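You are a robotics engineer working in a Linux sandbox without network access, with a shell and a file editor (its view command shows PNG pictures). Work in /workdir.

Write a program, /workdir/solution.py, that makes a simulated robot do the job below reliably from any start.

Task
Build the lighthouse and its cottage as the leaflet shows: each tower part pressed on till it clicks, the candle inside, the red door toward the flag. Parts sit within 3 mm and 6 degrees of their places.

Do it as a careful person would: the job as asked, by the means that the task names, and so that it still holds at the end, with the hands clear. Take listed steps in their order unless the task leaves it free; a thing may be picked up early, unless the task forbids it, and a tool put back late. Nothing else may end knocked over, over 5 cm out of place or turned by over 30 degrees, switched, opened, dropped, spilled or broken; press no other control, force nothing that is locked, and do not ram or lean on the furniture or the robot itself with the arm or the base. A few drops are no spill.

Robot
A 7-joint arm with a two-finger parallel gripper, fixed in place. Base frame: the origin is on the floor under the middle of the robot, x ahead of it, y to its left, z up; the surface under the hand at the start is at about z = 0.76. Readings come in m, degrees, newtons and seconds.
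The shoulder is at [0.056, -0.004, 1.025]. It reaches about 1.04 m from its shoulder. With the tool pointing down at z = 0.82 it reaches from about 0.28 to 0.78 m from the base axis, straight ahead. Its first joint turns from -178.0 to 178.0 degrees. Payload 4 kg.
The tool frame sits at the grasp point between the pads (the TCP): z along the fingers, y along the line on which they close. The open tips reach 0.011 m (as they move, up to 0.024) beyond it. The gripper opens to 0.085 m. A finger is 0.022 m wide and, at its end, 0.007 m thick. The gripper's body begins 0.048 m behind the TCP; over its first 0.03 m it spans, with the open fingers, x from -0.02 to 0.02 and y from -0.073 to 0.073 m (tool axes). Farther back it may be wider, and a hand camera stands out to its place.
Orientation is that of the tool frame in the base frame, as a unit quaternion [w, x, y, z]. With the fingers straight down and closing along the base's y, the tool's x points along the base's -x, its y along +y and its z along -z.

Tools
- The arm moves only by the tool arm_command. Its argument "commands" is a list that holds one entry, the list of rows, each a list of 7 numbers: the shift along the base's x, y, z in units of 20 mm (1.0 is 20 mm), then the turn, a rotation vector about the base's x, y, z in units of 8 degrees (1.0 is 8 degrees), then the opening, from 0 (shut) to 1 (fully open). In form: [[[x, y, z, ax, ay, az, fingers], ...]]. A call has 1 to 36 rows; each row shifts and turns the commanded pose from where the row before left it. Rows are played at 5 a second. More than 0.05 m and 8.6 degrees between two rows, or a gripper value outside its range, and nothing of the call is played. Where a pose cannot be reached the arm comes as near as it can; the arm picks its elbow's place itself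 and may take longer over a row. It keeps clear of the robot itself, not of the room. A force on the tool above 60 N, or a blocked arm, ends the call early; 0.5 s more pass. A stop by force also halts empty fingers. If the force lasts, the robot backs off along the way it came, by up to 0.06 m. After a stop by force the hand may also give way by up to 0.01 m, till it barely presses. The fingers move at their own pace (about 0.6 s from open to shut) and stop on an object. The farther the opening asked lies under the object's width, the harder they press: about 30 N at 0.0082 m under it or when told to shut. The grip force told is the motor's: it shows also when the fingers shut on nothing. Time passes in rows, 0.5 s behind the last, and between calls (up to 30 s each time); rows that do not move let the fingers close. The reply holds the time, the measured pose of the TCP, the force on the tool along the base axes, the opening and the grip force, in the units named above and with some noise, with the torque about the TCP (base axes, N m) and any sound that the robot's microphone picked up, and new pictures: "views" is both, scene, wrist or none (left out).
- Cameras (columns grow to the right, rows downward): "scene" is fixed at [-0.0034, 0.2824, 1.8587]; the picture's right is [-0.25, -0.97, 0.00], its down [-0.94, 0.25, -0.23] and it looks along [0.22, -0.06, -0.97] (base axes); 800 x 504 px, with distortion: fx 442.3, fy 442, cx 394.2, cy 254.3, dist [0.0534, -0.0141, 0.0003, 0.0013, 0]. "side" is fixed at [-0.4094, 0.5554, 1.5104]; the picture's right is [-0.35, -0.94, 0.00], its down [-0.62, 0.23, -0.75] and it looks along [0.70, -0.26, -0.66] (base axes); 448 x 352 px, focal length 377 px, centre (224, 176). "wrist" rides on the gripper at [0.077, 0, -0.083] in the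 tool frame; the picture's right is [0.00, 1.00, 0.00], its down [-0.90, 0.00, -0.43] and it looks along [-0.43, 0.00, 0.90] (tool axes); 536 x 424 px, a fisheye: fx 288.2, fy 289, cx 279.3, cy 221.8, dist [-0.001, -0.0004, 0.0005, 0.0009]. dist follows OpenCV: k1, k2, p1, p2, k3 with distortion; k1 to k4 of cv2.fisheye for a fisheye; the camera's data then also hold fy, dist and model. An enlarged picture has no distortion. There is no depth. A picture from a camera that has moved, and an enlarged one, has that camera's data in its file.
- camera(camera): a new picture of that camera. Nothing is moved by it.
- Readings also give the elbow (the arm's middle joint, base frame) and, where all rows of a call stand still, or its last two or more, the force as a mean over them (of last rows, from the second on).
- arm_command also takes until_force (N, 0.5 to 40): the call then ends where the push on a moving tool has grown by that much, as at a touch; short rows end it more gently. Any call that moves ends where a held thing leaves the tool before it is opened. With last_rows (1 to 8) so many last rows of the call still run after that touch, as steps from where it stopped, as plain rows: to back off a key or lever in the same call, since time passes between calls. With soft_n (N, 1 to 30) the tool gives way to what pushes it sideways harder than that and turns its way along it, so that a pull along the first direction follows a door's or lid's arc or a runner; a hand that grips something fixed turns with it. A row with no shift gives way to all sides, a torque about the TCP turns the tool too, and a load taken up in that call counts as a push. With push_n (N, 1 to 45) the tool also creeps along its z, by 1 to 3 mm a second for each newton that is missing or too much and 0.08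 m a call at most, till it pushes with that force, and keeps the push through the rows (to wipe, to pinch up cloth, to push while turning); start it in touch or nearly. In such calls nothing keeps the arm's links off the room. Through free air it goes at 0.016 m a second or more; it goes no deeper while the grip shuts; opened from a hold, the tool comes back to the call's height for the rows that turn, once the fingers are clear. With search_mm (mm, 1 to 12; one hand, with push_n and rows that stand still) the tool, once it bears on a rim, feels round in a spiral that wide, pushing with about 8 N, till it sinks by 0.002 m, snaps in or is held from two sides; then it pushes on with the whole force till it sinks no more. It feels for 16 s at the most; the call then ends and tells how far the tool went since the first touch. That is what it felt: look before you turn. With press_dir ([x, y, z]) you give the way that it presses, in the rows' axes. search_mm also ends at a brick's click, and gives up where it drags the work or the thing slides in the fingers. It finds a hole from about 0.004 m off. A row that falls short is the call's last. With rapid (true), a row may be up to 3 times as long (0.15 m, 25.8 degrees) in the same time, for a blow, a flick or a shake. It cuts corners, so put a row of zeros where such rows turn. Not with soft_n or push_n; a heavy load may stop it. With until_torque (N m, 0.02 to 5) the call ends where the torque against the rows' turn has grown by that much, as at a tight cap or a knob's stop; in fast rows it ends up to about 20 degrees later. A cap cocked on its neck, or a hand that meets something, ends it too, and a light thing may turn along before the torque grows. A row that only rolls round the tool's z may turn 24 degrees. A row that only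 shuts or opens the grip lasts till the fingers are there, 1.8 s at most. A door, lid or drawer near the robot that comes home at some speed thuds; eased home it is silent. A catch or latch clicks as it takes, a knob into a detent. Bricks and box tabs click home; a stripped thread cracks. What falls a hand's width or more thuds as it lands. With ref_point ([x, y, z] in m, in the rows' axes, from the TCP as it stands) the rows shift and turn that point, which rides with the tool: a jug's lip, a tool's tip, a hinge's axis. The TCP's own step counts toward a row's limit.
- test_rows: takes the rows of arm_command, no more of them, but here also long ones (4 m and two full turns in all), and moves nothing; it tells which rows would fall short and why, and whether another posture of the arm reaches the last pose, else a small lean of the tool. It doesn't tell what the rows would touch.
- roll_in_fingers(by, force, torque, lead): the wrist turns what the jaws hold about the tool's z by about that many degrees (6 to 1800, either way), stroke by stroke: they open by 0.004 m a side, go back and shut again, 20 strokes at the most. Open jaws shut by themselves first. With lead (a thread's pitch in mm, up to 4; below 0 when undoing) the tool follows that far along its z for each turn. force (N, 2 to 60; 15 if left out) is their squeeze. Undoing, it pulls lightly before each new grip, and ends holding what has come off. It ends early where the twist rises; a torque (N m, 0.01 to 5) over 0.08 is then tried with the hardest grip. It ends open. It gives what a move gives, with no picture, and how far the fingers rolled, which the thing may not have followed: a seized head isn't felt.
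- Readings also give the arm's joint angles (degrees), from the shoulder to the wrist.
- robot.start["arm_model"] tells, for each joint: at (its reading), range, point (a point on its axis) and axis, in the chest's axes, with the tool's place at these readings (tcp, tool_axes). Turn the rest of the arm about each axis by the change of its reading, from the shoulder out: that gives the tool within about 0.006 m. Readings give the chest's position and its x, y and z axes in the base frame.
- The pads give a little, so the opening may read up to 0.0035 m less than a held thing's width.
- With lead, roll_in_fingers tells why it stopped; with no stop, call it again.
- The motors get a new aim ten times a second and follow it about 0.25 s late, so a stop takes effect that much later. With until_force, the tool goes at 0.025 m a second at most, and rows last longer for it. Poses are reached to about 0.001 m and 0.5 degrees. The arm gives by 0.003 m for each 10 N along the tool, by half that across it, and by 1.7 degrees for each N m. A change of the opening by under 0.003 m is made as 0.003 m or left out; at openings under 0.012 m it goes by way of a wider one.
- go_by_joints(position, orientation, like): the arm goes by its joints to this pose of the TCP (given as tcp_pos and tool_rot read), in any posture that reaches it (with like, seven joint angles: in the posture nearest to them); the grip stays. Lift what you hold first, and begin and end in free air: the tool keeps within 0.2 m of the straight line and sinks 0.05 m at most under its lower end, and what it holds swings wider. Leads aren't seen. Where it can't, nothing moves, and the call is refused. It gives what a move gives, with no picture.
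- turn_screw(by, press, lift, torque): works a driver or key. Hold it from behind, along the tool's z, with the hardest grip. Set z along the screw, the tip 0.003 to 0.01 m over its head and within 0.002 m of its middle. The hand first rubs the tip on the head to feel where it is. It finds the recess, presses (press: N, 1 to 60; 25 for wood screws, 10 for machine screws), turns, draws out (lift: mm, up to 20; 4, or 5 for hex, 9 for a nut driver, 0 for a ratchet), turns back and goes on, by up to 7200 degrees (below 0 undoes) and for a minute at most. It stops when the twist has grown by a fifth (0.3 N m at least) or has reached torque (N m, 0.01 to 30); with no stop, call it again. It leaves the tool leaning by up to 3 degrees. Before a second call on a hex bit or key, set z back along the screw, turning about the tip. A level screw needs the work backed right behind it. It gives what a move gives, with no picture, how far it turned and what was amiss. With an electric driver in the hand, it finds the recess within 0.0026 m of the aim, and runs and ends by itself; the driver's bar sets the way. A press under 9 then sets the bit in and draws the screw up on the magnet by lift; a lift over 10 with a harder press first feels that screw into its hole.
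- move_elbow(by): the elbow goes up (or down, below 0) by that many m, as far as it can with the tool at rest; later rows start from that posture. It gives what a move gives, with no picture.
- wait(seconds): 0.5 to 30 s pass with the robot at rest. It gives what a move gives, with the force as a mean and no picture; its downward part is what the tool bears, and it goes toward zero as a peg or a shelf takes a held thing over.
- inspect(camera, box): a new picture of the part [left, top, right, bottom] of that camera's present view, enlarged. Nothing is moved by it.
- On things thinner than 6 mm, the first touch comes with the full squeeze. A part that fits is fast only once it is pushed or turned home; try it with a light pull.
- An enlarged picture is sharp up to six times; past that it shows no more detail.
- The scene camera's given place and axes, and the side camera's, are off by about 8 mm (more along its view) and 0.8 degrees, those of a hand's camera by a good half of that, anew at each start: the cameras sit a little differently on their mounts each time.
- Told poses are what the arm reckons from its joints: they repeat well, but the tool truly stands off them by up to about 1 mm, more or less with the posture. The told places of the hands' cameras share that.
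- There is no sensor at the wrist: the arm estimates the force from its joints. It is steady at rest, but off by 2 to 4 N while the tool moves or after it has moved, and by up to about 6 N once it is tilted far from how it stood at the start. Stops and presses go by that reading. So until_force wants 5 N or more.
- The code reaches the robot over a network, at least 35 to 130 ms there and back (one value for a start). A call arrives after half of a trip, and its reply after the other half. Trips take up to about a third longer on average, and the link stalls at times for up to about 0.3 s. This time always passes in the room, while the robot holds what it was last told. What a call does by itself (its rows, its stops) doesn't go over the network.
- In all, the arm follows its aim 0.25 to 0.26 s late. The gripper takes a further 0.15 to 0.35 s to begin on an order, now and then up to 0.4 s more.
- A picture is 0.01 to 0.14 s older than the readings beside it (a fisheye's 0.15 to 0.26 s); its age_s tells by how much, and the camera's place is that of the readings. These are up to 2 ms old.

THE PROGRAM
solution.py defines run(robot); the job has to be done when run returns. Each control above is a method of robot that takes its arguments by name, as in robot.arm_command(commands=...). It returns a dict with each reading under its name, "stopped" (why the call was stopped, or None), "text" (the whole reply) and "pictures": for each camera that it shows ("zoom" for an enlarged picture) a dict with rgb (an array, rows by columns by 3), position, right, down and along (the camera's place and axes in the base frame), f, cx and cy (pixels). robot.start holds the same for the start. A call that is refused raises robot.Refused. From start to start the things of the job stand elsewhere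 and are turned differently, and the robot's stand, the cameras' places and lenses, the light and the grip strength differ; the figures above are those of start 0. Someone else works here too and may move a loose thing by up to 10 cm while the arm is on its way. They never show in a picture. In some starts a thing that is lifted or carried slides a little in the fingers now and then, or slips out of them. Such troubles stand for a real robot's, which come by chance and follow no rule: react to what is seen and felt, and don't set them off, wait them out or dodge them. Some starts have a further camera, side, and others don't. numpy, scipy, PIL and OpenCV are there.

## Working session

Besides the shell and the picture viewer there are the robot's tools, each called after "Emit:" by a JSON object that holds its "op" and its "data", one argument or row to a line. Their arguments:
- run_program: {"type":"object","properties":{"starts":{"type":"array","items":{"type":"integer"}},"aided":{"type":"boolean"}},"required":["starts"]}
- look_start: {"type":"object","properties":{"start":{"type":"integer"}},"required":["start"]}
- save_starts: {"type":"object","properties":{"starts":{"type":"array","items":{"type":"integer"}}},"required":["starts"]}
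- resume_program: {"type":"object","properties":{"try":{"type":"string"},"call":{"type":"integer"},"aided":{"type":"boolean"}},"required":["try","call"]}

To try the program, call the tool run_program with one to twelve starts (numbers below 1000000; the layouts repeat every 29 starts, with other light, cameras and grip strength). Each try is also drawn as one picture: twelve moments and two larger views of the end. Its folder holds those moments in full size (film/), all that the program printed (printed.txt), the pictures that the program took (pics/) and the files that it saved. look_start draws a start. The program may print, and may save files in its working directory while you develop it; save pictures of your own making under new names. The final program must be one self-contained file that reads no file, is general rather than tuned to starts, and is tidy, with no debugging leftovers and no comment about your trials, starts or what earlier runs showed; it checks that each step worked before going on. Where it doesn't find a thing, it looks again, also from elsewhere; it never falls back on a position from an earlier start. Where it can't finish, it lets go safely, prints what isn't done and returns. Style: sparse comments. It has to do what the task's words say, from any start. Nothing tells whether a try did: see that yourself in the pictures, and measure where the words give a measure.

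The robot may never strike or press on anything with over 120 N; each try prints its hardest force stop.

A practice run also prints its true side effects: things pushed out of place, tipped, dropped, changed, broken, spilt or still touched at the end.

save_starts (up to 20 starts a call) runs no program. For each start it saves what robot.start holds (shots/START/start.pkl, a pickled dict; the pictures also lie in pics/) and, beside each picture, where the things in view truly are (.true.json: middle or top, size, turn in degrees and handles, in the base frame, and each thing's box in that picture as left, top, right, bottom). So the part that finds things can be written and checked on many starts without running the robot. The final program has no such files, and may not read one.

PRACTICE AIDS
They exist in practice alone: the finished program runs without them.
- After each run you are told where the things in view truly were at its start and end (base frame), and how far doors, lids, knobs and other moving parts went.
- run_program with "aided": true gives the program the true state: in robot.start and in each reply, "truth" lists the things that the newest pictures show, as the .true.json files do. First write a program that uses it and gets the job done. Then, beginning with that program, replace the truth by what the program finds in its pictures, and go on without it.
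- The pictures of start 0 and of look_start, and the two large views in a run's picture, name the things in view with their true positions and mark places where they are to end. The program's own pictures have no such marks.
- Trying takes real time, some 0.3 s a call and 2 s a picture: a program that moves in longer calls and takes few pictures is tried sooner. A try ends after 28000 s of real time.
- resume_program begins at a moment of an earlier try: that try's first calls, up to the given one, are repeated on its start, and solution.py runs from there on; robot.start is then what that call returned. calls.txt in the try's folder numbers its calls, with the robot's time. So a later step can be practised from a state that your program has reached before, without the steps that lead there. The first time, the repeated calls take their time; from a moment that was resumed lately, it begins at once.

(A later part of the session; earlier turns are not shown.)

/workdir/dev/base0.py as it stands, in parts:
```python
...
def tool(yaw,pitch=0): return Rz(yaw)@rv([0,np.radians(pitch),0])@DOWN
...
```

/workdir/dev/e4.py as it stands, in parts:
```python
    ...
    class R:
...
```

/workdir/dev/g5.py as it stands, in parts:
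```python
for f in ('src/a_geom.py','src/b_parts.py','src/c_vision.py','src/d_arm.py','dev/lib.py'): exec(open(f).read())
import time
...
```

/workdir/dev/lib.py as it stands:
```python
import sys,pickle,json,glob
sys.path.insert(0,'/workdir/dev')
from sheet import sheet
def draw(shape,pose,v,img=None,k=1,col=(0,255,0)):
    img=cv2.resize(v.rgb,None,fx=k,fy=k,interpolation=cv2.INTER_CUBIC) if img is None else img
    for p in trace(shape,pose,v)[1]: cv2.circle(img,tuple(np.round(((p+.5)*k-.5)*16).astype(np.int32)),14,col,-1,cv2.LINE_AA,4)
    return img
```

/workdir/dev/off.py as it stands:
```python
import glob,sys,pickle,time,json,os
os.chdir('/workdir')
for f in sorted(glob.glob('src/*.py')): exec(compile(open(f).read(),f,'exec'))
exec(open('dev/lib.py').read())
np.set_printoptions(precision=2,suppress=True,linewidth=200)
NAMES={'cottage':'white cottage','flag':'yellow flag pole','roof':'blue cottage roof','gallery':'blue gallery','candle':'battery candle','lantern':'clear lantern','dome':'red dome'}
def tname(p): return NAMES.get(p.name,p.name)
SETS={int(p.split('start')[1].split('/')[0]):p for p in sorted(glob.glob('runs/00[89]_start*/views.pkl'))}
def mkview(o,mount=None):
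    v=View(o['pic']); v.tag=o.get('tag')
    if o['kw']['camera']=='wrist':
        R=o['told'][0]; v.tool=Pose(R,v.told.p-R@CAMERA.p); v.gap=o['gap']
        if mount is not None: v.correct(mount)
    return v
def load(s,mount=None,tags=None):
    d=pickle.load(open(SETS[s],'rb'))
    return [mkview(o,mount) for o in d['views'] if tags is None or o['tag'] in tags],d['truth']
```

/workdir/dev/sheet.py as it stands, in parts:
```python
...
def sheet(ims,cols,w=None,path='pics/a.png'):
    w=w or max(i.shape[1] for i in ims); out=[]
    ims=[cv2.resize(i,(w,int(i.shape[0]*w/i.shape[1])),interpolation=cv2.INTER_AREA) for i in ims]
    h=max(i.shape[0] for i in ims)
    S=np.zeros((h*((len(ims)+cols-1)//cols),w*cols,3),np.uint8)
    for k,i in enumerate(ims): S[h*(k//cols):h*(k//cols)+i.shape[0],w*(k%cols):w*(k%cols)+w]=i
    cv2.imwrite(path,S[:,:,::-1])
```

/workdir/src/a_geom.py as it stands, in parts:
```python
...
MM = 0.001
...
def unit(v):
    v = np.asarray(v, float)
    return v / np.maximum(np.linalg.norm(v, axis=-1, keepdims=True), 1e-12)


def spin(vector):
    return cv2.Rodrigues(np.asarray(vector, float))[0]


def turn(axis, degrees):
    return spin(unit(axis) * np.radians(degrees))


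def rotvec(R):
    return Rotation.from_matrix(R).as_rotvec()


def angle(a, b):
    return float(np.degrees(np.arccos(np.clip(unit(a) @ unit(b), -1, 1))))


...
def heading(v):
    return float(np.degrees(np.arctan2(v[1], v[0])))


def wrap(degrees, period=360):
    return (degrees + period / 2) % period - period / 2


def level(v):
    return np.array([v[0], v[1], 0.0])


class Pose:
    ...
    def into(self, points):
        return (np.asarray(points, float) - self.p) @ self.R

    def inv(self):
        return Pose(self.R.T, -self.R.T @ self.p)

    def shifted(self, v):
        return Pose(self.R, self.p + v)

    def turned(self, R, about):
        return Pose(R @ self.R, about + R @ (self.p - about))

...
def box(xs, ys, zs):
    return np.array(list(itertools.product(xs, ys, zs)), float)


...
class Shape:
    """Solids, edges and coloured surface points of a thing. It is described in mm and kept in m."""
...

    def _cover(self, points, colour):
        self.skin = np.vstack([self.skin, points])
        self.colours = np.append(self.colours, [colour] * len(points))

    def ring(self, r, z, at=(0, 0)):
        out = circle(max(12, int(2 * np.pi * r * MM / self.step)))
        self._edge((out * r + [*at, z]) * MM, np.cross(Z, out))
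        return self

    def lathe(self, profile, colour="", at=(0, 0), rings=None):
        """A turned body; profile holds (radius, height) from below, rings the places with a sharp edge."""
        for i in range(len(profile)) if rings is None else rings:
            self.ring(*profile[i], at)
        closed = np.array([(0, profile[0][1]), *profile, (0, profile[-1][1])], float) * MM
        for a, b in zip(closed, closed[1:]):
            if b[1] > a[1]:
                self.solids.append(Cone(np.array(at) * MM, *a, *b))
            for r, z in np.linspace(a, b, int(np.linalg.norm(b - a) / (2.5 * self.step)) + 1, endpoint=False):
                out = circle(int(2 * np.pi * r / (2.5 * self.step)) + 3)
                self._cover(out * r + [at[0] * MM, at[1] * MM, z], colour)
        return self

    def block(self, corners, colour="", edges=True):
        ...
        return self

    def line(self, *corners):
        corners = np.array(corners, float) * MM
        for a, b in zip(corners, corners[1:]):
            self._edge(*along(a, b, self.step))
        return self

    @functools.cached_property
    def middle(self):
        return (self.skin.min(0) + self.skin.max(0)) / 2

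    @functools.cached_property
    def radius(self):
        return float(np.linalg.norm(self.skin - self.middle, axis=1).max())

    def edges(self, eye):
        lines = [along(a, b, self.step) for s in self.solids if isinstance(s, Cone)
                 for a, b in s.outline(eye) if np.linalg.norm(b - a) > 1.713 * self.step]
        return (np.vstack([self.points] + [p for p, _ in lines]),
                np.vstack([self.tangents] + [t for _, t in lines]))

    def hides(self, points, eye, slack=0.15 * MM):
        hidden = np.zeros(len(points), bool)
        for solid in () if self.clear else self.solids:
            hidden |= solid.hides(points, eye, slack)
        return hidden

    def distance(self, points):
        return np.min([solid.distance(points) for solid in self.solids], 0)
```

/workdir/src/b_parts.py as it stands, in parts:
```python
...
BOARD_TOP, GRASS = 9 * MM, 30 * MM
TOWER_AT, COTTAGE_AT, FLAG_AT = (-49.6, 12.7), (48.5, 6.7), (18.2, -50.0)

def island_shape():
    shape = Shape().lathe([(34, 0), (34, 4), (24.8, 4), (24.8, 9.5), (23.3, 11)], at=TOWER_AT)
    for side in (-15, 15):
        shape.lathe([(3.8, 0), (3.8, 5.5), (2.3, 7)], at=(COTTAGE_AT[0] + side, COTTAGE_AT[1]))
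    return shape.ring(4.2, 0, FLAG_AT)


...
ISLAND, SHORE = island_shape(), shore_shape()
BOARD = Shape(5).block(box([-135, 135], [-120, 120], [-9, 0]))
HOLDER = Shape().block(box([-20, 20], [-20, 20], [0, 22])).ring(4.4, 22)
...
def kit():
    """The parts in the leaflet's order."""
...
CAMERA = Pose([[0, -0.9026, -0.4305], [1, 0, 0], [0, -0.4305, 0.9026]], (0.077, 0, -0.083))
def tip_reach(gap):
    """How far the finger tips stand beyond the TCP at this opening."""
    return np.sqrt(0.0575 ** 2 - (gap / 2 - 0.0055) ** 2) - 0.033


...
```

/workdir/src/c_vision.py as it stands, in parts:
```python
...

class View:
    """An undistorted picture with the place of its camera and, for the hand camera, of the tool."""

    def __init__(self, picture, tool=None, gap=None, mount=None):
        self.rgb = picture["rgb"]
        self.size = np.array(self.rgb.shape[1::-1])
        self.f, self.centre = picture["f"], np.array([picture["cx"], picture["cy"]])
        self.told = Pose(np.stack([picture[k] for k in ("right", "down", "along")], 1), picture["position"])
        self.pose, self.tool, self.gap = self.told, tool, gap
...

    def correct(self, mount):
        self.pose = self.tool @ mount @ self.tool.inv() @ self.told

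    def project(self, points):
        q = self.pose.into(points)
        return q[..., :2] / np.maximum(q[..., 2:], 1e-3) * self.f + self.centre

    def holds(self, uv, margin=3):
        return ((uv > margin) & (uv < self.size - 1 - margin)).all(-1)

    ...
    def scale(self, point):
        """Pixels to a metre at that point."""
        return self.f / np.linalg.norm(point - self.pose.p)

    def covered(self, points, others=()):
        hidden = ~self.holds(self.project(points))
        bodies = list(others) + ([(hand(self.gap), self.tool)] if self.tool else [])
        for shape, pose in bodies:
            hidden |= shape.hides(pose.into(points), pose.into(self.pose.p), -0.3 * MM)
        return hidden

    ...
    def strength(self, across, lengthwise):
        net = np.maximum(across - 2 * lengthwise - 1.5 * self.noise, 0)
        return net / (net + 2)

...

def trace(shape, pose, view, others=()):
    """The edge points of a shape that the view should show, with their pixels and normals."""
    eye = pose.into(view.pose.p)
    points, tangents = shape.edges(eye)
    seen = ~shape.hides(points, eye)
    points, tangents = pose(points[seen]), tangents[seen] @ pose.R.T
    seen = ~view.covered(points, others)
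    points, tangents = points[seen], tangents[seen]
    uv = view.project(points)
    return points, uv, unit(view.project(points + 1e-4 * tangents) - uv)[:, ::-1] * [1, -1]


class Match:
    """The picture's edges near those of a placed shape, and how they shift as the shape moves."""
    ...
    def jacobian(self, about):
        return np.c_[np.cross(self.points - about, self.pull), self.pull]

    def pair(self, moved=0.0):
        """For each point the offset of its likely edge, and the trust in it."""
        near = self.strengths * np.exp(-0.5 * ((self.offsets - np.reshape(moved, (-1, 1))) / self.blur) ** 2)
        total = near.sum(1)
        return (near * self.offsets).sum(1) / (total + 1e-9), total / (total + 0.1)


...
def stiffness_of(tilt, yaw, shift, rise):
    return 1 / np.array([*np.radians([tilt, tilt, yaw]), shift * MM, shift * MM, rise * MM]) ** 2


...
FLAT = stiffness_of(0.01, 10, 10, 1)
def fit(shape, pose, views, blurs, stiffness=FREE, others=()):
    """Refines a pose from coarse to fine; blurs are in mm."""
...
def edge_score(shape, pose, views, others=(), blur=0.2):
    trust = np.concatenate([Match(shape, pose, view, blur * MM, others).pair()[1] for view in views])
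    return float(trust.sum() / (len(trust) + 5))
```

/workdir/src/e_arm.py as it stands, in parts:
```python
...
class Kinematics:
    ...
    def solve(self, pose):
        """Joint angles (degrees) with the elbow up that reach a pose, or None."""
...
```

```bash
cd /workdir && python3 - <<'EOF'
p='src/a_geom.py'
s=open(p).read()
s=s.replace('''    def _cover(self, points, colour):
        self.skin = np.vstack([self.skin, points])
        self.colours = np.append(self.colours, [colour] * len(points))
''','''    def cover(self, points, colour):
        self.skin = np.vstack([self.skin, points])
        self.colours = np.append(self.colours, [colour] * len(points))
        return self
''').replace('self._cover(','self.cover(')
s=s.replace('''        self.cover(points[kept], colour)
        return self
''','''        return self.cover(points[kept], colour)
''')
s+='''

class Group(Shape):
    """Shapes that are fixed to each other; members holds (shape, pose)."""

    def __init__(self, members):
        super().__init__()
        self.members = members
        for shape, pose in members:
            self.skin, self.colours = np.vstack([self.skin, pose(shape.skin)]), np.append(self.colours, shape.colours)

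    def edges(self, eye):
        found = [(pose, *shape.edges(pose.into(eye))) for shape, pose in self.members]
        return np.vstack([pose(p) for pose, p, _ in found]), np.vstack([t @ pose.R.T for pose, _, t in found])

    def hides(self, points, eye, slack=0.15 * MM):
        return np.any([shape.hides(pose.into(points), pose.into(eye), slack) for shape, pose in self.members], 0)
'''
open(p,'w').write(s)

p='src/b_parts.py'
s=open(p).read()
s=s.replace('''(24.8, 9.5), (23.3, 11)], at=TOWER_AT)''','''(24.8, 9.5), (23.3, 11)], "white", TOWER_AT)''')
s=s.replace('''BOARD = Shape(5).block(box([-135, 135], [-120, 120], [-9, 0]))''','''BOARD = Shape(5).block(box([-135, 135], [-120, 120], [-9, 0]), "wood")''')
open(p,'w').write(s)

p='src/c_vision.py'
s=open(p).read()
s=s.replace('''class View:''','''# log(red / green), log(blue / green) and how far a shade may stray from them
HUES = {"grass": (-0.27, -0.72, 0.2), "cloth": (-1.1, 0.67, 0.55), "wood": (0.21, -0.45, 0.2),
        "white": (0.03, -0.08, 0.15), "cream": (0.1, -0.3, 0.18), "red": (1.3, -0.15, 0.65),
        "navy": (-0.1, 0.45, 0.3), "yellow": (0.27, -1.3, 0.55)}
BINS = 8


class View:''')
s=s.replace('''    def correct(self, mount):''','''    @functools.cached_property
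    def tints(self):
        """How well each pixel suits each hue, in the order of HUES."""
        r, g, b = np.log(cv2.GaussianBlur(self.rgb.astype(np.float32), (0, 0), 1) + 8).transpose(2, 0, 1)
        return np.stack([np.exp(-(((r - g - u) ** 2 + (b - g - v) ** 2) / spread ** 2) ** 2)
                         for u, v, spread in HUES.values()])

    @functools.cached_property
    def strokes(self):
        """The strength of edges at each pixel, by their direction."""
        xx, xy, yy = ((a * b).sum(2) for a, b in ((self.gx, self.gx), (self.gx, self.gy), (self.gy, self.gy)))
        turns = np.arange(BINS, dtype=np.float32) * np.pi / BINS
        across = np.sqrt(np.abs([xx * c * c + 2 * xy * c * s + yy * s * s for c, s in zip(np.cos(turns), np.sin(turns))]))
        return self.strength(across, np.roll(across, BINS // 2, 0))

    def layers(self, reach):
        """Strokes spread over reach pixels, then the tints; the picture's rim stands for what is unseen."""
        disc = cv2.getStructuringElement(cv2.MORPH_ELLIPSE, (2 * int(0.6 * reach + 0.5) + 1,) * 2)
        spread = np.stack([cv2.GaussianBlur(cv2.dilate(s, disc), (0, 0), 0.5 * reach) for s in self.strokes])
        layers = np.concatenate([spread - 0.5 * spread.mean(0), self.tints])
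        layers[:, [0, -1]] = layers[:, :, [0, -1]] = 0.2
        return layers

    def pixels(self, points):
        """Rows and columns, kept inside the picture."""
        uv = np.clip(self.project(points) + 0.5, 0, self.size - 1).astype(int)
        return uv[..., 1], uv[..., 0]

    def tint(self, colour, points):
        return self.tints[list(HUES).index(colour)][self.pixels(points)] * self.holds(self.project(points))

    def correct(self, mount):''')
s=s.replace('''def trace(shape, pose, view, others=()):
    """The edge points of a shape that the view should show, with their pixels and normals."""
    eye = pose.into(view.pose.p)
    points, tangents = shape.edges(eye)
    seen = ~shape.hides(points, eye)
    points, tangents = pose(points[seen]), tangents[seen] @ pose.R.T
    seen = ~view.covered(points, others)
    points, tangents = points[seen], tangents[seen]
    uv = view.project(points)
    return points, uv, unit(view.project(points + 1e-4 * tangents) - uv)[:, ::-1] * [1, -1]
''','''def some(count, most):
    return np.random.default_rng(0).permutation(count)[:most]


def facing_edges(shape, pose, view, most=None):
    """The edge points on the camera's side of a shape, with their normals in the picture."""
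    eye = pose.into(view.pose.p)
    points, tangents = shape.edges(eye)
    if most:
        points, tangents = (a[some(len(a), most)] for a in (points, tangents))
    seen = ~shape.hides(points, eye)
    points, tangents = pose(points[seen]), tangents[seen] @ pose.R.T
    return points, unit(view.project(points + 1e-4 * tangents) - view.project(points))[:, ::-1] * [1, -1]


def facing_skin(shape, pose, view, most):
    """The coloured points on the camera's side of a shape, with their places in HUES."""
    painted = np.flatnonzero(shape.colours != "")
    painted = painted[some(len(painted), most)]
    painted = painted[~shape.hides(shape.skin[painted], pose.into(view.pose.p))]
    return pose(shape.skin[painted]), np.array([list(HUES).index(c) for c in shape.colours[painted]], int)


def trace(shape, pose, view, others=()):
    """The edge points of a shape that the view should show, with their pixels and normals."""
    points, normals = facing_edges(shape, pose, view)
    seen = ~view.covered(points, others)
    return points[seen], view.project(points[seen]), normals[seen]
''')
s+='''

def colour_score(shape, pose, views, others=()):
    suits = []
    for view in views:
        points, hues = facing_skin(shape, pose, view, 400)
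        suits += list(view.tints[(hues, *view.pixels(points))][~view.covered(points, others)])
    return float(np.mean(suits)) if suits else 1.0


def search(shape, turns, places, views, reach, tile=0.07):
    """Tries a shape in every turn with its lowest point at the height of every place.
    Gives (score, pose), best first: one for each turn and tile of the table."""
    if not len(places):
        return []
    layers = [view.layers(reach * view.scale(places.mean(0))) for view in views]
    stands = [Pose(R, -level(R @ shape.middle) - Z * (shape.skin @ R[2]).min()) for R in turns]
    tiles = np.unique(np.floor(places[:, :2] / tile), axis=0, return_inverse=True)[1].ravel()
    found = []
    for group in (places[tiles == i] for i in range(tiles.max() + 1)):
        centre = group.mean(0)
        for stand in stands:
            pose, scores = stand.shifted(centre), 0
            for view, layer in zip(views, layers):
                points, normals = facing_edges(shape, pose, view, 130)
                bins = np.round(np.arctan2(normals[:, 1], normals[:, 0]) * BINS / np.pi).astype(int) % BINS
                skin, hues = facing_skin(shape, pose, view, 60)
                weights = np.r_[np.full(len(bins), 1 / (len(bins) + 3)), np.full(len(hues), 0.5 / (len(hues) + 1))]
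                rows, columns = view.pixels(np.vstack([points, skin]) + (group - centre)[:, None])
                scores = scores + layer[np.r_[bins, BINS + hues], rows, columns] @ weights
            found.append((scores.max() / len(views), stand.shifted(group[scores.argmax()])))
    return sorted(found, key=lambda f: -f[0])


def grid(centre, half, step):
    steps = np.arange(-int(half / step), int(half / step) + 1) * step
    return centre + np.stack(np.meshgrid(steps, steps, [0.0], indexing="ij"), -1).reshape(-1, 3)
'''
open(p,'w').write(s)
EOF
cat > src/g_find.py <<'EOF'


# ---------------------------------------------------------------- finding things

def spot_grass(view, height):
    """The middle of the largest patch of grass within the arm's reach, or None."""
    places = grid(Z * height, 0.9, 0.01)
    side = int(np.sqrt(len(places)))
    green = view.tint("grass", places)
    share = cv2.blur(green.reshape(side, side), (11, 11)).ravel()
    if share.max() < 0.35:
        return None
    near = np.linalg.norm(places - places[share.argmax()], axis=1) < 0.15
    return np.average(places[near], 0, green[near])


def sight_island(shape, view, near, spread, yaws):
    """The island's pose as one view shows it, and the score."""
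    turns = [turn(Z, yaw) for yaw in yaws]
    places = grid(near, spread, 3 * MM)
    poses = [fit(shape, pose, [view], (3, 2, 1.5, 1, 0.6), FLAT)
             for _, pose in search(shape, turns, places, [view], 3 * MM, 1)[:3]]
    pose = max(poses, key=lambda pose: edge_score(shape, pose, [view], blur=0.5))
    pose = fit(shape, pose, [view], (0.6, 0.4, 0.3, 0.2, 0.2), stiffness_of(2, 5, 5, 10))
    return pose, edge_score(shape, pose, [view])


def calibrate(sightings, table):
    """How the camera sits on the hand, and the island's pose, from (view, island in the camera's frame)."""
    first = sightings[0][0].pose @ sightings[0][1]
    centre = ISLAND.middle

    def unpack(x):
        mount = Pose().turned(spin(x[:3]), CAMERA.p).shifted(x[3:6])
        return mount, Pose(turn(Z, x[6]), x[7:])

    def misfit(x):
        mount, island = unpack(x)
        terms = [x[:3] / np.radians(0.6), x[3:6] / (5 * MM), [(x[9] - table - GRASS) / (2 * MM)]]
        for view, seen in sightings:
            view.correct(mount)
            pose = view.pose @ seen
            terms += [(pose(centre) - island(centre)) / (0.5 * MM),
                      np.degrees(rotvec(pose.R @ island.R.T)) / [0.5, 0.5, 0.15]]
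        return np.concatenate(terms)

    guess = np.r_[np.zeros(6), heading(first.R[:, 0]), first.p]
    x = least_squares(misfit, guess, loss="soft_l1", f_scale=2, x_scale="jac").x
    calibrate.res = misfit(x)
    return unpack(x)
EOF
cat > dev/c2.py <<'EOF'
exec(open('/workdir/dev/off.py').read())
M={}
for s in sorted(SETS):
    V,T=load(s,tags=('scene','wide','cal')); I=T['rocky island']; t0=time.time()
    g=[spot_grass(v,.79) for v in V[:3]]
    print(s,'grass',[None if p is None else ((p-I['centre'])*1e3)[:2].round() for p in g])
    S=[]; pose=None
    for v in V[2:]:
        if pose is None: pose,sc=sight_island(ISLAND,v,g[2],.045,range(0,360,5))
        else: pose,sc=sight_island(ISLAND,v,pose(ISLAND.middle*[1,1,0]),.018,[heading(pose.R[:,0])])
        S.append((v,v.pose.inv()@pose)); print('   ',(pose.p-[*I['centre'][:2],.79])*1e3,round(wrap(heading(pose.R[:,0])-I['yaw']),1),round(angle(pose.R[:,2],Z),2),round(sc,2))
    m,isl=calibrate(S,.76); M[s]=(m.R,m.p,isl.R,isl.p)
    print('  mount',np.degrees(rotvec(m.R)),(m(CAMERA.p)-CAMERA.p)*1e3,'island',(isl.p-[*I['centre'][:2],.79])*1e3,round(wrap(heading(isl.R[:,0])-I['yaw']),1),'res',calibrate.res[7:].reshape(-1,6).std(0),round(time.time()-t0,1))
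pickle.dump(M,open('dev/mounts.pkl','wb'))
EOF
python3 dev/c2.py
```

```text
0 grass [array([-9., -3.]), array([ 3., -7.]), array([ 2., -8.])]
    [-0.26 -4.6   2.54] 0.0 0.64 0.74
    [ 1.45 -1.67  5.01] 0.1 0.8 0.67
    [-1.72 -2.2   4.25] 0.1 0.56 0.71
    [-1.21 -3.85  4.04] -0.1 0.15 0.73
  mount [ 0.23 -0.08 -0.21] [ 2.15 -0.94  3.63] island [ 0.27 -1.34  0.52] 0.2 res [0.26 0.18 1.31 0.64 0.67 0.14] 1.1
3 grass [None, array([9., 3.]), array([7., 1.])]
    [ 1.61 -2.02 -7.75] 0.4 1.74 0.74
    [ 6.19 -2.38 -4.08] -0.4 1.03 0.64
    [ 4.55 -2.96 -4.49] 0.0 1.13 0.68
    [-2.09  2.32 -4.03] 1.1 0.64 0.67
    [ 1.39 -2.27 -6.19] 0.4 0.95 0.69
  mount [-0.26  0.13  0.17] [ 2.68 -3.12 -5.53] island [2.28 0.63 0.21] 0.1 res [0.51 0.12 1.6  0.73 1.31 3.29] 1.0
6 grass [array([ 24., -25.]), array([  2., -11.]), array([ 2., -9.])]
    [-0.48 -5.8   1.77] -0.7 0.65 0.75
    [ 0.12 -2.23  4.  ] -0.4 0.86 0.68
    [-0.97 -4.83  3.11] -0.6 0.91 0.7
    [-2.93 -2.7   3.76] -0.4 0.78 0.72
    [-2.24 -4.15  3.29] -0.8 0.44 0.73
  mount [ 0.6  -0.06 -0.2 ] [2.13 0.62 3.09] island [-1.03 -1.85  0.28] -0.4 res [0.27 0.15 1.18 0.51 0.66 0.4 ] 1.0
9 grass [array([-26.,  17.]), array([-5.,  3.]), array([-6.,  1.])]
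    [-4.   -3.64 -4.17] 0.4 1.64 0.76
    [ 2.14 -3.45 -0.77] 0.3 0.71 0.67
    [-0.61 -2.71 -5.62] -0.0 1.36 0.71
    [-4.43  4.02  0.2 ] 0.5 1.07 0.72
    [-3.57 -1.37 -2.68] 0.4 0.99 0.74
  mount [0.24 0.59 0.23] [ 2.67  0.43 -2.6 ] island [-0.04  1.14  0.04] 0.2 res [0.47 0.41 1.57 0.41 0.52 0.51] 1.0
10 grass [array([ -1., -14.]), array([  1., -11.]), array([ 1., -9.])]
    [-1.35 -6.98  3.28] -0.5 0.97 0.75
    [-2.72 -2.37  4.49] -0.5 0.21 0.7
    [-2.22 -5.44  3.73] -0.5 0.31 0.71
    [-0.94 -5.61  3.82] -0.3 0.78 0.71
    [-1.33 -4.45  4.8 ] -0.5 0.54 0.72
  mount [0.43 0.32 0.06] [-1.54  0.94  4.06] island [-1.52 -4.04 -0.24] -0.5 res [0.61 0.61 1.23 0.6  0.76 0.51] 1.1
11 grass [array([  4., -43.]), array([-8., -4.]), array([-8., -3.])]
    [-5.79 -0.36  3.16] -0.1 0.38 0.75
    [-3.93 -2.07  5.78] -0.0 1.34 0.67
    [-6.02 -1.14  2.12] -0.1 0.93 0.71
    [-1.59  0.89  4.55] -0.5 0.38 0.71
    [-4.59 -0.23  4.14] -0.2 0.16 0.74
  mount [-0.4   0.09  0.36] [1.3  0.67 4.  ] island [-1.86 -0.49  0.16] -0.5 res [0.31 0.27 1.45 0.21 0.84 0.97] 1.0
13 grass [array([10., -5.]), array([-4., 11.]), array([-2., 10.])]
    [-0.59  5.08 -0.82] -0.5 1.37 0.76
    [-3.4   2.58 -1.29] -0.6 0.95 0.67
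    [-0.57  4.16 -1.12] -0.4 0.96 0.71
    [2.21 1.66 0.2 ] -0.6 1.1 0.74
    [0.76 3.94 0.26] -0.6 0.48 0.72
  mount [-0.17  0.08 -0.35] [-2.68  0.92 -1.13] island [-0.47  1.36  0.57] -0.2 res [0.63 0.48 1.35 0.76 0.68 0.38] 1.0
14 grass [None, array([-2., 12.]), array([-2., 10.])]
    [-1.41  6.97 -6.98] 0.1 1.25 0.77
    [-1.75 -1.24 -6.43] 0.1 0.77 0.72
    [-0.32  5.39 -7.82] 0.1 0.55 0.73
    [ 1.78  8.23 -4.65] 0.2 0.34 0.74
    [-1.84  7.24 -5.97] 0.1 0.43 0.75
  mount [ 0.06 -0.08  0.02] [ 0.29  5.16 -6.49] island [0.97 2.65 0.34] 0.1 res [0.78 0.27 1.08 0.38 0.62 0.3 ] 1.0
16 grass [array([-72.,  47.]), array([4., 2.]), array([5., 2.])]
    [2.38 5.88 1.92] -0.4 0.79 0.71
    [-5.98  4.32 -0.49] -0.4 0.91 0.63
    [-0.79  6.21  3.35] -0.2 0.57 0.62
    [ 6.26 -2.24 -0.12] -0.5 0.38 0.66
    [3.63 4.65 3.08] -0.5 0.23 0.66
  mount [-0.12 -0.12 -0.26] [-6.48  0.55  1.15] island [-0.61 -0.53  0.29] -0.2 res [0.19 0.15 1.03 0.86 0.51 0.5 ] 1.0
19 grass [array([ -2., -16.]), array([ 0., -4.]), array([-0., -3.])]
    [-4.61 -0.76 -6.76] -0.1 2.32 0.71
    [-0.69 -6.14 -4.82] -0.3 0.49 0.66
    [-1.92 -2.26 -6.11] 0.0 0.58 0.66
    [-1.    4.03 -4.05] -0.2 0.06 0.68
    [-3.19  0.04 -5.5 ] -0.1 0.49 0.7
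  mount [-0.24  0.21  0.03] [ 2.05  2.42 -4.87] island [ 0.12 -1.5  -0.58] -0.2 res [0.38 0.49 1.12 0.67 1.52 0.72] 1.0
```

```bash
cd /workdir && cat > dev/c3.py <<'EOF'
exec(open('/workdir/dev/off.py').read())
A={}
for s in sorted(SETS):
    V,T=load(s,tags=('cal',)); I=T['rocky island']; S=[]
    pose=Pose(turn(Z,I['yaw']),[*I['centre'][:2],.79])
    for v in V:
        p,sc=sight_island(ISLAND,v,pose(ISLAND.middle*[1,1,0]),.018,[I['yaw']]); S.append((v,v.pose.inv()@p))
    m,isl=calibrate(S,.76); r=calibrate.res[7:].reshape(-1,6)
    print(s,'dist',[round(np.linalg.norm(c.p),2) for _,c in S],'z',r[:,2]*.5,'tiltx',r[:,3]*.5,'yaw',r[:,5]*.15)
    if s in(10,3):
        ims=[draw(ISLAND,v.pose@c,v,k=2) for v,c in S]; A[s]=ims
sheet([A[10][1],A[3][3]],2,800)
EOF
python3 dev/c3.py
```

```text
0 dist [np.float64(0.4), np.float64(0.21), np.float64(0.2), np.float64(0.19)] z [-1.11  0.53 -0.09  0.44] tiltx [ 0.07  0.59 -0.3   0.21] yaw [ 0.02  0.01  0.01 -0.03]
3 dist [np.float64(0.41), np.float64(0.22), np.float64(0.31), np.float64(0.21), np.float64(0.2)] z [-1.59  0.17  0.74  0.36 -0.24] tiltx [ 0.09  0.62  0.47 -0.44  0.07] yaw [ 0.11 -0.6  -0.26  0.94  0.07]
6 dist [np.float64(0.4), np.float64(0.21), np.float64(0.3), np.float64(0.21), np.float64(0.19)] z [-1.2   0.29 -0.08  0.17  0.45] tiltx [-0.29  0.44  0.07 -0.2   0.1 ] yaw [-0.   -0.01  0.09  0.02 -0.1 ]
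9 dist [np.float64(0.4), np.float64(0.21), np.float64(0.32), np.float64(0.21), np.float64(0.19)] z [-0.94  0.09 -0.68  1.26  0.41] tiltx [-0.55 -0.03 -0.56 -0.5  -0.3 ] yaw [ 0.06 -0.06 -0.11  0.02  0.1 ]
10 dist [np.float64(0.4), np.float64(0.2), np.float64(0.29), np.float64(0.2), np.float64(0.19)] z [-0.89  0.67 -0.43 -0.08  0.68] tiltx [-0.13  0.26  0.23 -0.58 -0.01] yaw [ 0.03 -0.1   0.13 -0.02 -0.02]
11 dist [np.float64(0.4), np.float64(0.21), np.float64(0.3), np.float64(0.21), np.float64(0.19)] z [-0.45  0.34 -0.54  0.09  0.55] tiltx [-0.05  0.33 -0.33 -0.25 -0.09] yaw [ 0.09  0.01  0.06 -0.16 -0.01]
13 dist [np.float64(0.4), np.float64(0.21), np.float64(0.3), np.float64(0.21), np.float64(0.19)] z [-0.58 -0.04 -0.64  1.18  0.39] tiltx [-1.14 -0.14 -0.13 -0.74 -0.61] yaw [-0.   -0.02  0.1  -0.   -0.07]
14 dist [np.float64(0.41), np.float64(0.22), np.float64(0.31), np.float64(0.22), np.float64(0.2)] z [-0.62  0.22 -0.52  0.83  0.16] tiltx [-0.47  0.02 -0.14  0.05 -0.28] yaw [ 0.02 -0.02 -0.04  0.08 -0.04]
16 dist [np.float64(0.4), np.float64(0.21), np.float64(0.3), np.float64(0.21), np.float64(0.19)] z [-1.01  0.11  0.46 -0.06  0.27] tiltx [-0.17  0.65 -0.61 -0.37 -0.02] yaw [-0.   -0.02  0.14 -0.01 -0.09]
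19 dist [np.float64(0.41), np.float64(0.21), np.float64(0.3), np.float64(0.21), np.float64(0.19)] z [-1.12  0.06  0.74 -0.07  0.13] tiltx [ 0.29  0.48 -0.45 -0.32 -0.31] yaw [ 0.02 -0.12  0.22 -0.08 -0.01]
```

View /workdir/pics/a.png

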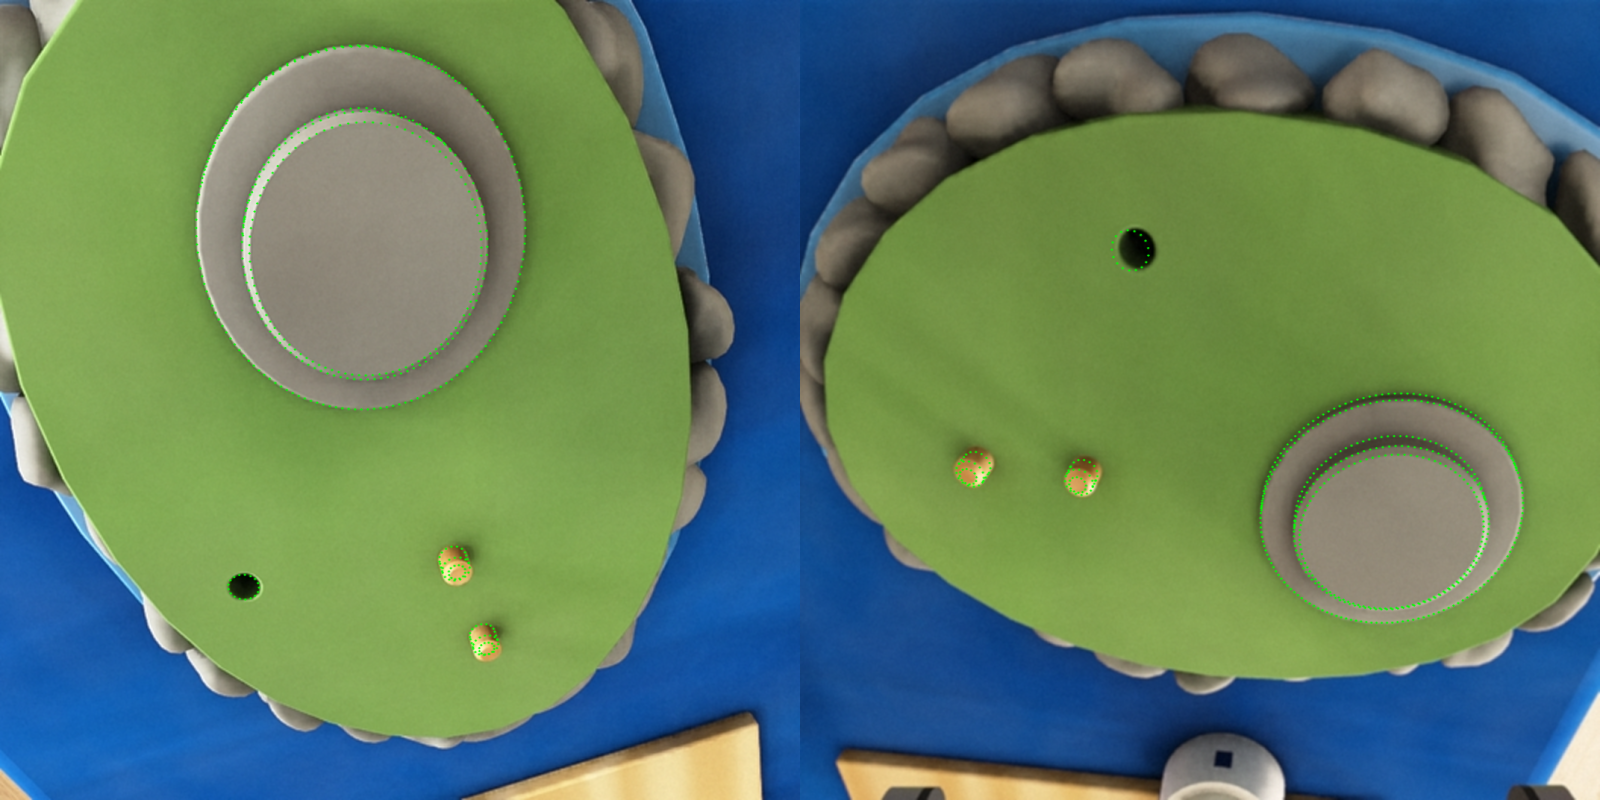

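```bash
cd /workdir && sed -i 's/poses = \[fit(shape, pose, \[view\], (3, 2, 1.5, 1, 0.6), FLAT)/poses = [fit(shape, pose, [view], (3, 2, 1.5, 1.5, 1, 1, 0.6), stiffness_of(0.5, 5, 5, 10))/' src/g_find.py && cat > dev/ba2.py <<'EOF'
exec(open('/workdir/dev/off.py').read())
names='tx ty cx cy peg fx fy R h rs hs rt ht pr ph pt pht hr'.split()
d0=np.array([-49.6,12.7,48.5,6.7,15,18.2,-50,34,4,24.8,9.5,23.3,11,3.8,5.5,2.3,7,4.2]); sig=np.array([.3,.3,1,1,1,1,1]+[.5]*11)
def build(d):
    tx,ty,cx,cy,peg,fx,fy,R,h,rs,hs,rt,ht,pr,ph,pt,pht,hr=d
    s=Shape().lathe([(R,0),(R,h),(rs,h),(rs,hs),(rt,ht)],at=(tx,ty))
    for k in(-1,1): s.lathe([(pr,0),(pr,ph),(pt,pht)],at=(cx+k*peg,cy))
    return s.ring(hr,0,(fx,fy))
S=[]
for s in sorted(SETS):
    V,T=load(s,tags=('cal',)); I=T['rocky island']; pose=Pose(turn(Z,I['yaw']),[*I['centre'][:2],.79])
    for v in V:
        p,sc=sight_island(ISLAND,v,pose(ISLAND.middle*[1,1,0]),.018,[I['yaw']]); v.seen=v.pose.inv()@p
        for k in('tints','strokes'): v.__dict__.pop(k,None)
    S.append((s,V,pose))
d=d0.copy(); nd=len(d)
for it in range(6):
    sh=build(d); shs=[build(d+1e-4*np.eye(nd)[i]) for i in range(nd)]
    # per view: reduced quadratic in (dims, view pose)
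    H=np.diag(1/sig**2); b=-(d-d0)/sig**2; blocks=[]
    for s,V,pose in S:
        for v in V:
            v.pose=v.told; P=fit(sh,v.pose@v.seen,[v],(.3,.2,.15)); v.seen=v.pose.inv()@P
            eye=P.into(v.pose.p); pts,_=sh.edges(eye); ok=~sh.hides(pts,eye); ok[ok]=~v.covered(P(pts[ok]))
            m=Match(sh,P,v,.15e-3); aim,tr=m.pair()
            Jd=np.stack([((x.edges(eye)[0]-pts)[ok]@P.R.T*m.pull).sum(1)/1e-4 if len(x.edges(eye)[0])==len(pts) else 0*aim for x in shs],1)
            Jp=m.jacobian(P(ISLAND.middle)); W=tr*.3
            Hpp=(Jp.T*W)@Jp; Hpd=(Jp.T*W)@Jd
            H+=(Jd.T*W)@Jd-Hpd.T@np.linalg.solve(Hpp,Hpd); b+=(Jd.T*W)@aim-Hpd.T@np.linalg.solve(Hpp,(Jp.T*W)@aim)
    d=d+np.linalg.solve(H,b)
print(dict(zip(names,d.round(2).tolist())))
for k in (.99,.9925,.995,.9975,1,1.0025):
    R=[];E=[]
    for s,V,pose in S:
        m,isl=calibrate([(v,Pose(v.seen.R,v.seen.p*k)) for v in V],.76); R.append(calibrate.res[7:].reshape(-1,6)*[.5,.5,.5,.5,.5,.15]); E.append((isl.p-pose.p)*1e3)
    print(k,np.sqrt((np.vstack(R)**2).mean(0)),np.sqrt((np.array(E)**2).mean(0)))
print(np.array(E))
pickle.dump([(s,[(v.told.R,v.told.p,v.tool.R,v.tool.p,v.seen.R,v.seen.p) for v in V],(pose.R,pose.p)) for s,V,pose in S],open('dev/seen.pkl','wb'))
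EOF
python3 dev/ba2.py
```

```text
{'tx': -49.51, 'ty': 12.65, 'cx': 47.92, 'cy': 6.71, 'peg': 15.05, 'fx': 17.77, 'fy': -49.48, 'R': 34.07, 'h': 3.49, 'rs': 24.7, 'hs': 9.11, 'rt': 23.2, 'ht': 11.0, 'pr': 4.04, 'ph': 7.13, 'pt': 2.65, 'pht': 9.52, 'hr': 4.13}
0.99 [0.19 0.18 0.85 0.48 0.51 0.06] [1.14 1.88 0.92]
0.9925 [0.18 0.17 0.66 0.48 0.51 0.06] [1.13 1.89 0.87]
0.995 [0.18 0.16 0.49 0.48 0.51 0.06] [1.13 1.89 0.8 ]
0.9975 [0.19 0.15 0.36 0.48 0.51 0.06] [1.12 1.9  0.72]
1 [0.2  0.15 0.31 0.48 0.51 0.06] [1.12 1.9  0.63]
1.0025 [0.21 0.15 0.36 0.48 0.51 0.06] [1.12 1.9  0.54]
[[ 0.3  -1.4   1.08]
 [ 2.13  0.46  0.09]
 [-0.91 -1.92  0.69]
 [-0.04  1.21 -0.07]
 [-1.49 -4.06  0.27]
 [-1.85 -0.61  0.48]
 [-0.64  1.4   0.83]
 [ 0.9   2.75  0.05]
 [-0.45 -0.53  0.48]
 [ 0.24 -1.46 -0.31]]
```

```bash
cd /workdir && python3 - <<'EOF'
p='src/b_parts.py'
s=open(p).read()
s=s.replace("(-49.6, 12.7), (48.5, 6.7), (18.2, -50.0)","(-49.5, 12.65), (47.9, 6.7), (17.8, -49.5)")
s=s.replace('''[(34, 0), (34, 4), (24.8, 4), (24.8, 9.5), (23.3, 11)]''','''[(34.05, 0), (34.05, 3.6), (24.7, 3.6), (24.7, 9.2), (23.2, 11)]''')
s=s.replace('''shape.lathe([(3.8, 0), (3.8, 5.5), (2.3, 7)], at=(COTTAGE_AT[0]''','''shape.lathe([(4, 0), (4, 7.3), (2.65, 9.5)], at=(COTTAGE_AT[0]''').replace("shape.ring(4.2, 0, FLAG_AT)","shape.ring(4.15, 0, FLAG_AT)")
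open(p,'w').write(s)
EOF
python3 dev/c2.py | grep mount
cat > dev/c4.py <<'EOF'
exec(open('/workdir/dev/off.py').read())
M=pickle.load(open('dev/mounts.pkl','rb'))
for s in sorted(SETS):
    m=Pose(*M[s][:2]); V,T=load(s,m); out=[]
    print(s,T['rocky island']['size'],end=' ')
    for p in kit():
        t=T[tname(p)]
        if t['tilt'] or p.name in('lantern','candle'): continue
        P=Pose(turn(Z,t['yaw']),[*t['centre'][:2],.769]); vs=[v for v in V if v.tag==('tower board' if p.name[0] in 'lsg' else 'cottage board')]
        Q=fit(p.shape,P,vs,(3,2,1.5,1,.6,.4,.3),stiffness_of(.1,5,5,5)); out.append((Q.p-P.p)*1e3)
    print(' '.join(str(o.round(1)) for o in out))
EOF
python3 dev/c4.py
```

```text
  mount [ 0.29 -0.01 -0.09] [ 1.63 -0.47  4.13] island [ 0.3  -1.45  1.14] 0.1 res [0.06 0.21 0.29 0.75 0.41 0.27] 1.0
  mount [-0.22  0.01  0.09] [ 2.76 -3.01 -4.62] island [2.08 0.46 0.12] 0.2 res [0.28 0.32 0.51 0.49 0.56 0.52] 1.0
  mount [ 0.65  0.03 -0.02] [1.52 1.11 3.69] island [-0.92 -1.93  0.69] -0.5 res [0.19 0.24 0.59 0.96 0.27 0.34] 1.0
  mount [0.09 0.52 0.17] [ 2.78 -0.3  -1.31] island [-0.1   1.17 -0.05] 0.2 res [0.65 0.34 0.44 0.34 0.91 0.23] 1.0
  mount [0.51 0.41 0.3 ] [-2.15  1.6   4.7 ] island [-1.47 -4.1   0.26] -0.7 res [0.33 0.37 0.8  0.81 0.49 0.37] 1.1
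  mount [-0.32  0.22  0.11] [0.44 0.89 4.52] island [-1.87 -0.64  0.54] -0.3 res [0.18 0.17 0.58 0.55 0.51 0.46] 1.1
  mount [-0.24  0.06 -0.19] [-2.92  0.7  -0.33] island [-0.7   1.4   0.87] -0.4 res [0.52 0.42 0.45 0.38 0.83 0.37] 1.1
  mount [-0.01 -0.24  0.01] [ 0.7   4.76 -5.02] island [0.82 2.71 0.2 ] 0.1 res [0.61 0.3  0.33 0.27 1.03 0.3 ] 1.1
  mount [-0.04 -0.06 -0.13] [-6.84  1.09  2.01] island [-0.5  -0.55  0.48] -0.3 res [0.25 0.26 0.59 1.01 0.24 0.27] 1.1
  mount [-0.17  0.3   0.08] [ 1.54  2.87 -4.27] island [ 0.22 -1.5  -0.29] -0.2 res [0.22 0.27 0.46 0.76 0.75 0.37] 1.0
0 [0.255, 0.184, 0.041] [0.9 0.7 2. ] [0.3 0.5 1.2] [ 0.3 -0.4  1.1] [-0.8  1.2  0.8] [-0.8 -0.4  1.6] [-0.3 -0.1 -0.6] [0.7 0.5 0.7]
3 [0.255, 0.184, 0.041] [ 1.2  0.1 -0.6] [ 1.   0.  -0.5] [-0.  -0.1  1.5] [ 0.2 -0.5  0.2] [ 0.7 -0.2 -2. ] [ 0.5 -0.1 -1.4]
6 [0.255, 0.184, 0.041] [-1.  -0.1 -0.3] [-1.2 -0.4 -0.4] [-0.8 -0.7  1.9] [-0.5 -0.9  2.7] [-0.6  0.5 -1.6] [-1.2  0.4 -1.1]
9 [0.255, 0.184, 0.041] [2.1 0.5 0.2] [2.8 0.8 0.7] [ 1.6 -1.  -0.2] [0.9 0.3 1.5] [ 1.8 -0.3  0.3] [1.  0.8 0.5] [ 2.1 -0.4 -0.1]
10 [0.255, 0.184, 0.041] [-1.7 -2.8  0.6] [-1.3 -2.7  0.5] [-1.1 -3.4  1.5] [-0.7 -3.   0.1] [-1.3 -3.4  1.7] [-1.1 -3.5 -1.5]
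11 [0.255, 0.184, 0.041] [0.2 0.7 0.4] [0.1 0.8 0.4] [-0.9  0.9  1.3] [-1.1  0.7  0.6] [-1.3  0.6  1.7] [-1.5  1.3  1. ] [-0.8  1.2 -0.7] [0.6 1.1 0.3]
13 [0.255, 0.184, 0.041] [ 0.7 -0.   0.8] [ 0.5 -0.7  0.4] [1.8 1.4 1.8] [1.1 0.8 2. ] [1.1 0.9 0.4] [-0.5  0.  -0.1]
14 [0.255, 0.184, 0.041] [1.2 1.5 0.8] [1.5 1.5 0.8] [1.1 1.7 1.4] [ 0.5  0.2 -0.5] [0.5 1.2 1.1] [ 0.8  0.7 -0.5] [1.6 0.7 0.1]
16 [0.255, 0.184, 0.041] [-0.5  1.2  0.7] [-1.5  0.6  2.6] [-0.7  0.7  2.8] [-0.2  0.9 -0.5] [-0.9  0.9 -0.1]
19 [0.255, 0.184, 0.041] [-1.2  0.6  0.3] [-1.1  0.1  1.9] [ 0.1 -0.   1.1] [-0.1  0.2  1.3] [-0.6  0.2 -3.1] [-0.1 -0.4 -0.8]
```

```bash
cd /workdir && cat > dev/c5.py <<'EOF'
exec(open('/workdir/dev/off.py').read())
M=pickle.load(open('dev/mounts.pkl','rb')); ims=[]
for s in (10,14,3,16):
    m=Pose(*M[s][:2]); V,T=load(s,m,('wide',)); v=V[0]
    half,tip=v.gap/2/MM,tip_reach(v.gap)/MM; sh=Shape(1)
    for side in ([1,1,1],[1,-1,1]): sh.block(box([-11,11],[half,half+7],[tip-38,tip])*side)
    k=6; img=cv2.resize(((v.rgb/255.)**.6*255).astype(np.uint8),None,fx=k,fy=k,interpolation=cv2.INTER_CUBIC); tool=v.tool; v.tool=None
    draw(sh,tool,v,img,k); print(v.f,v.gap)
    row=[]
    for sd in(-1,1):
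        c=(v.project(tool([0,sd*half*MM,(tip-10)*MM]))*k).astype(int); row.append(img[c[1]-190:c[1]+190,c[0]-190:c[0]+190])
    ims+=row
sheet(ims,4,380)
EOF
python3 dev/c5.py
```

```text
252.3 0.0851
252.3 0.0851
252.3 0.0851
252.3 0.0851
```

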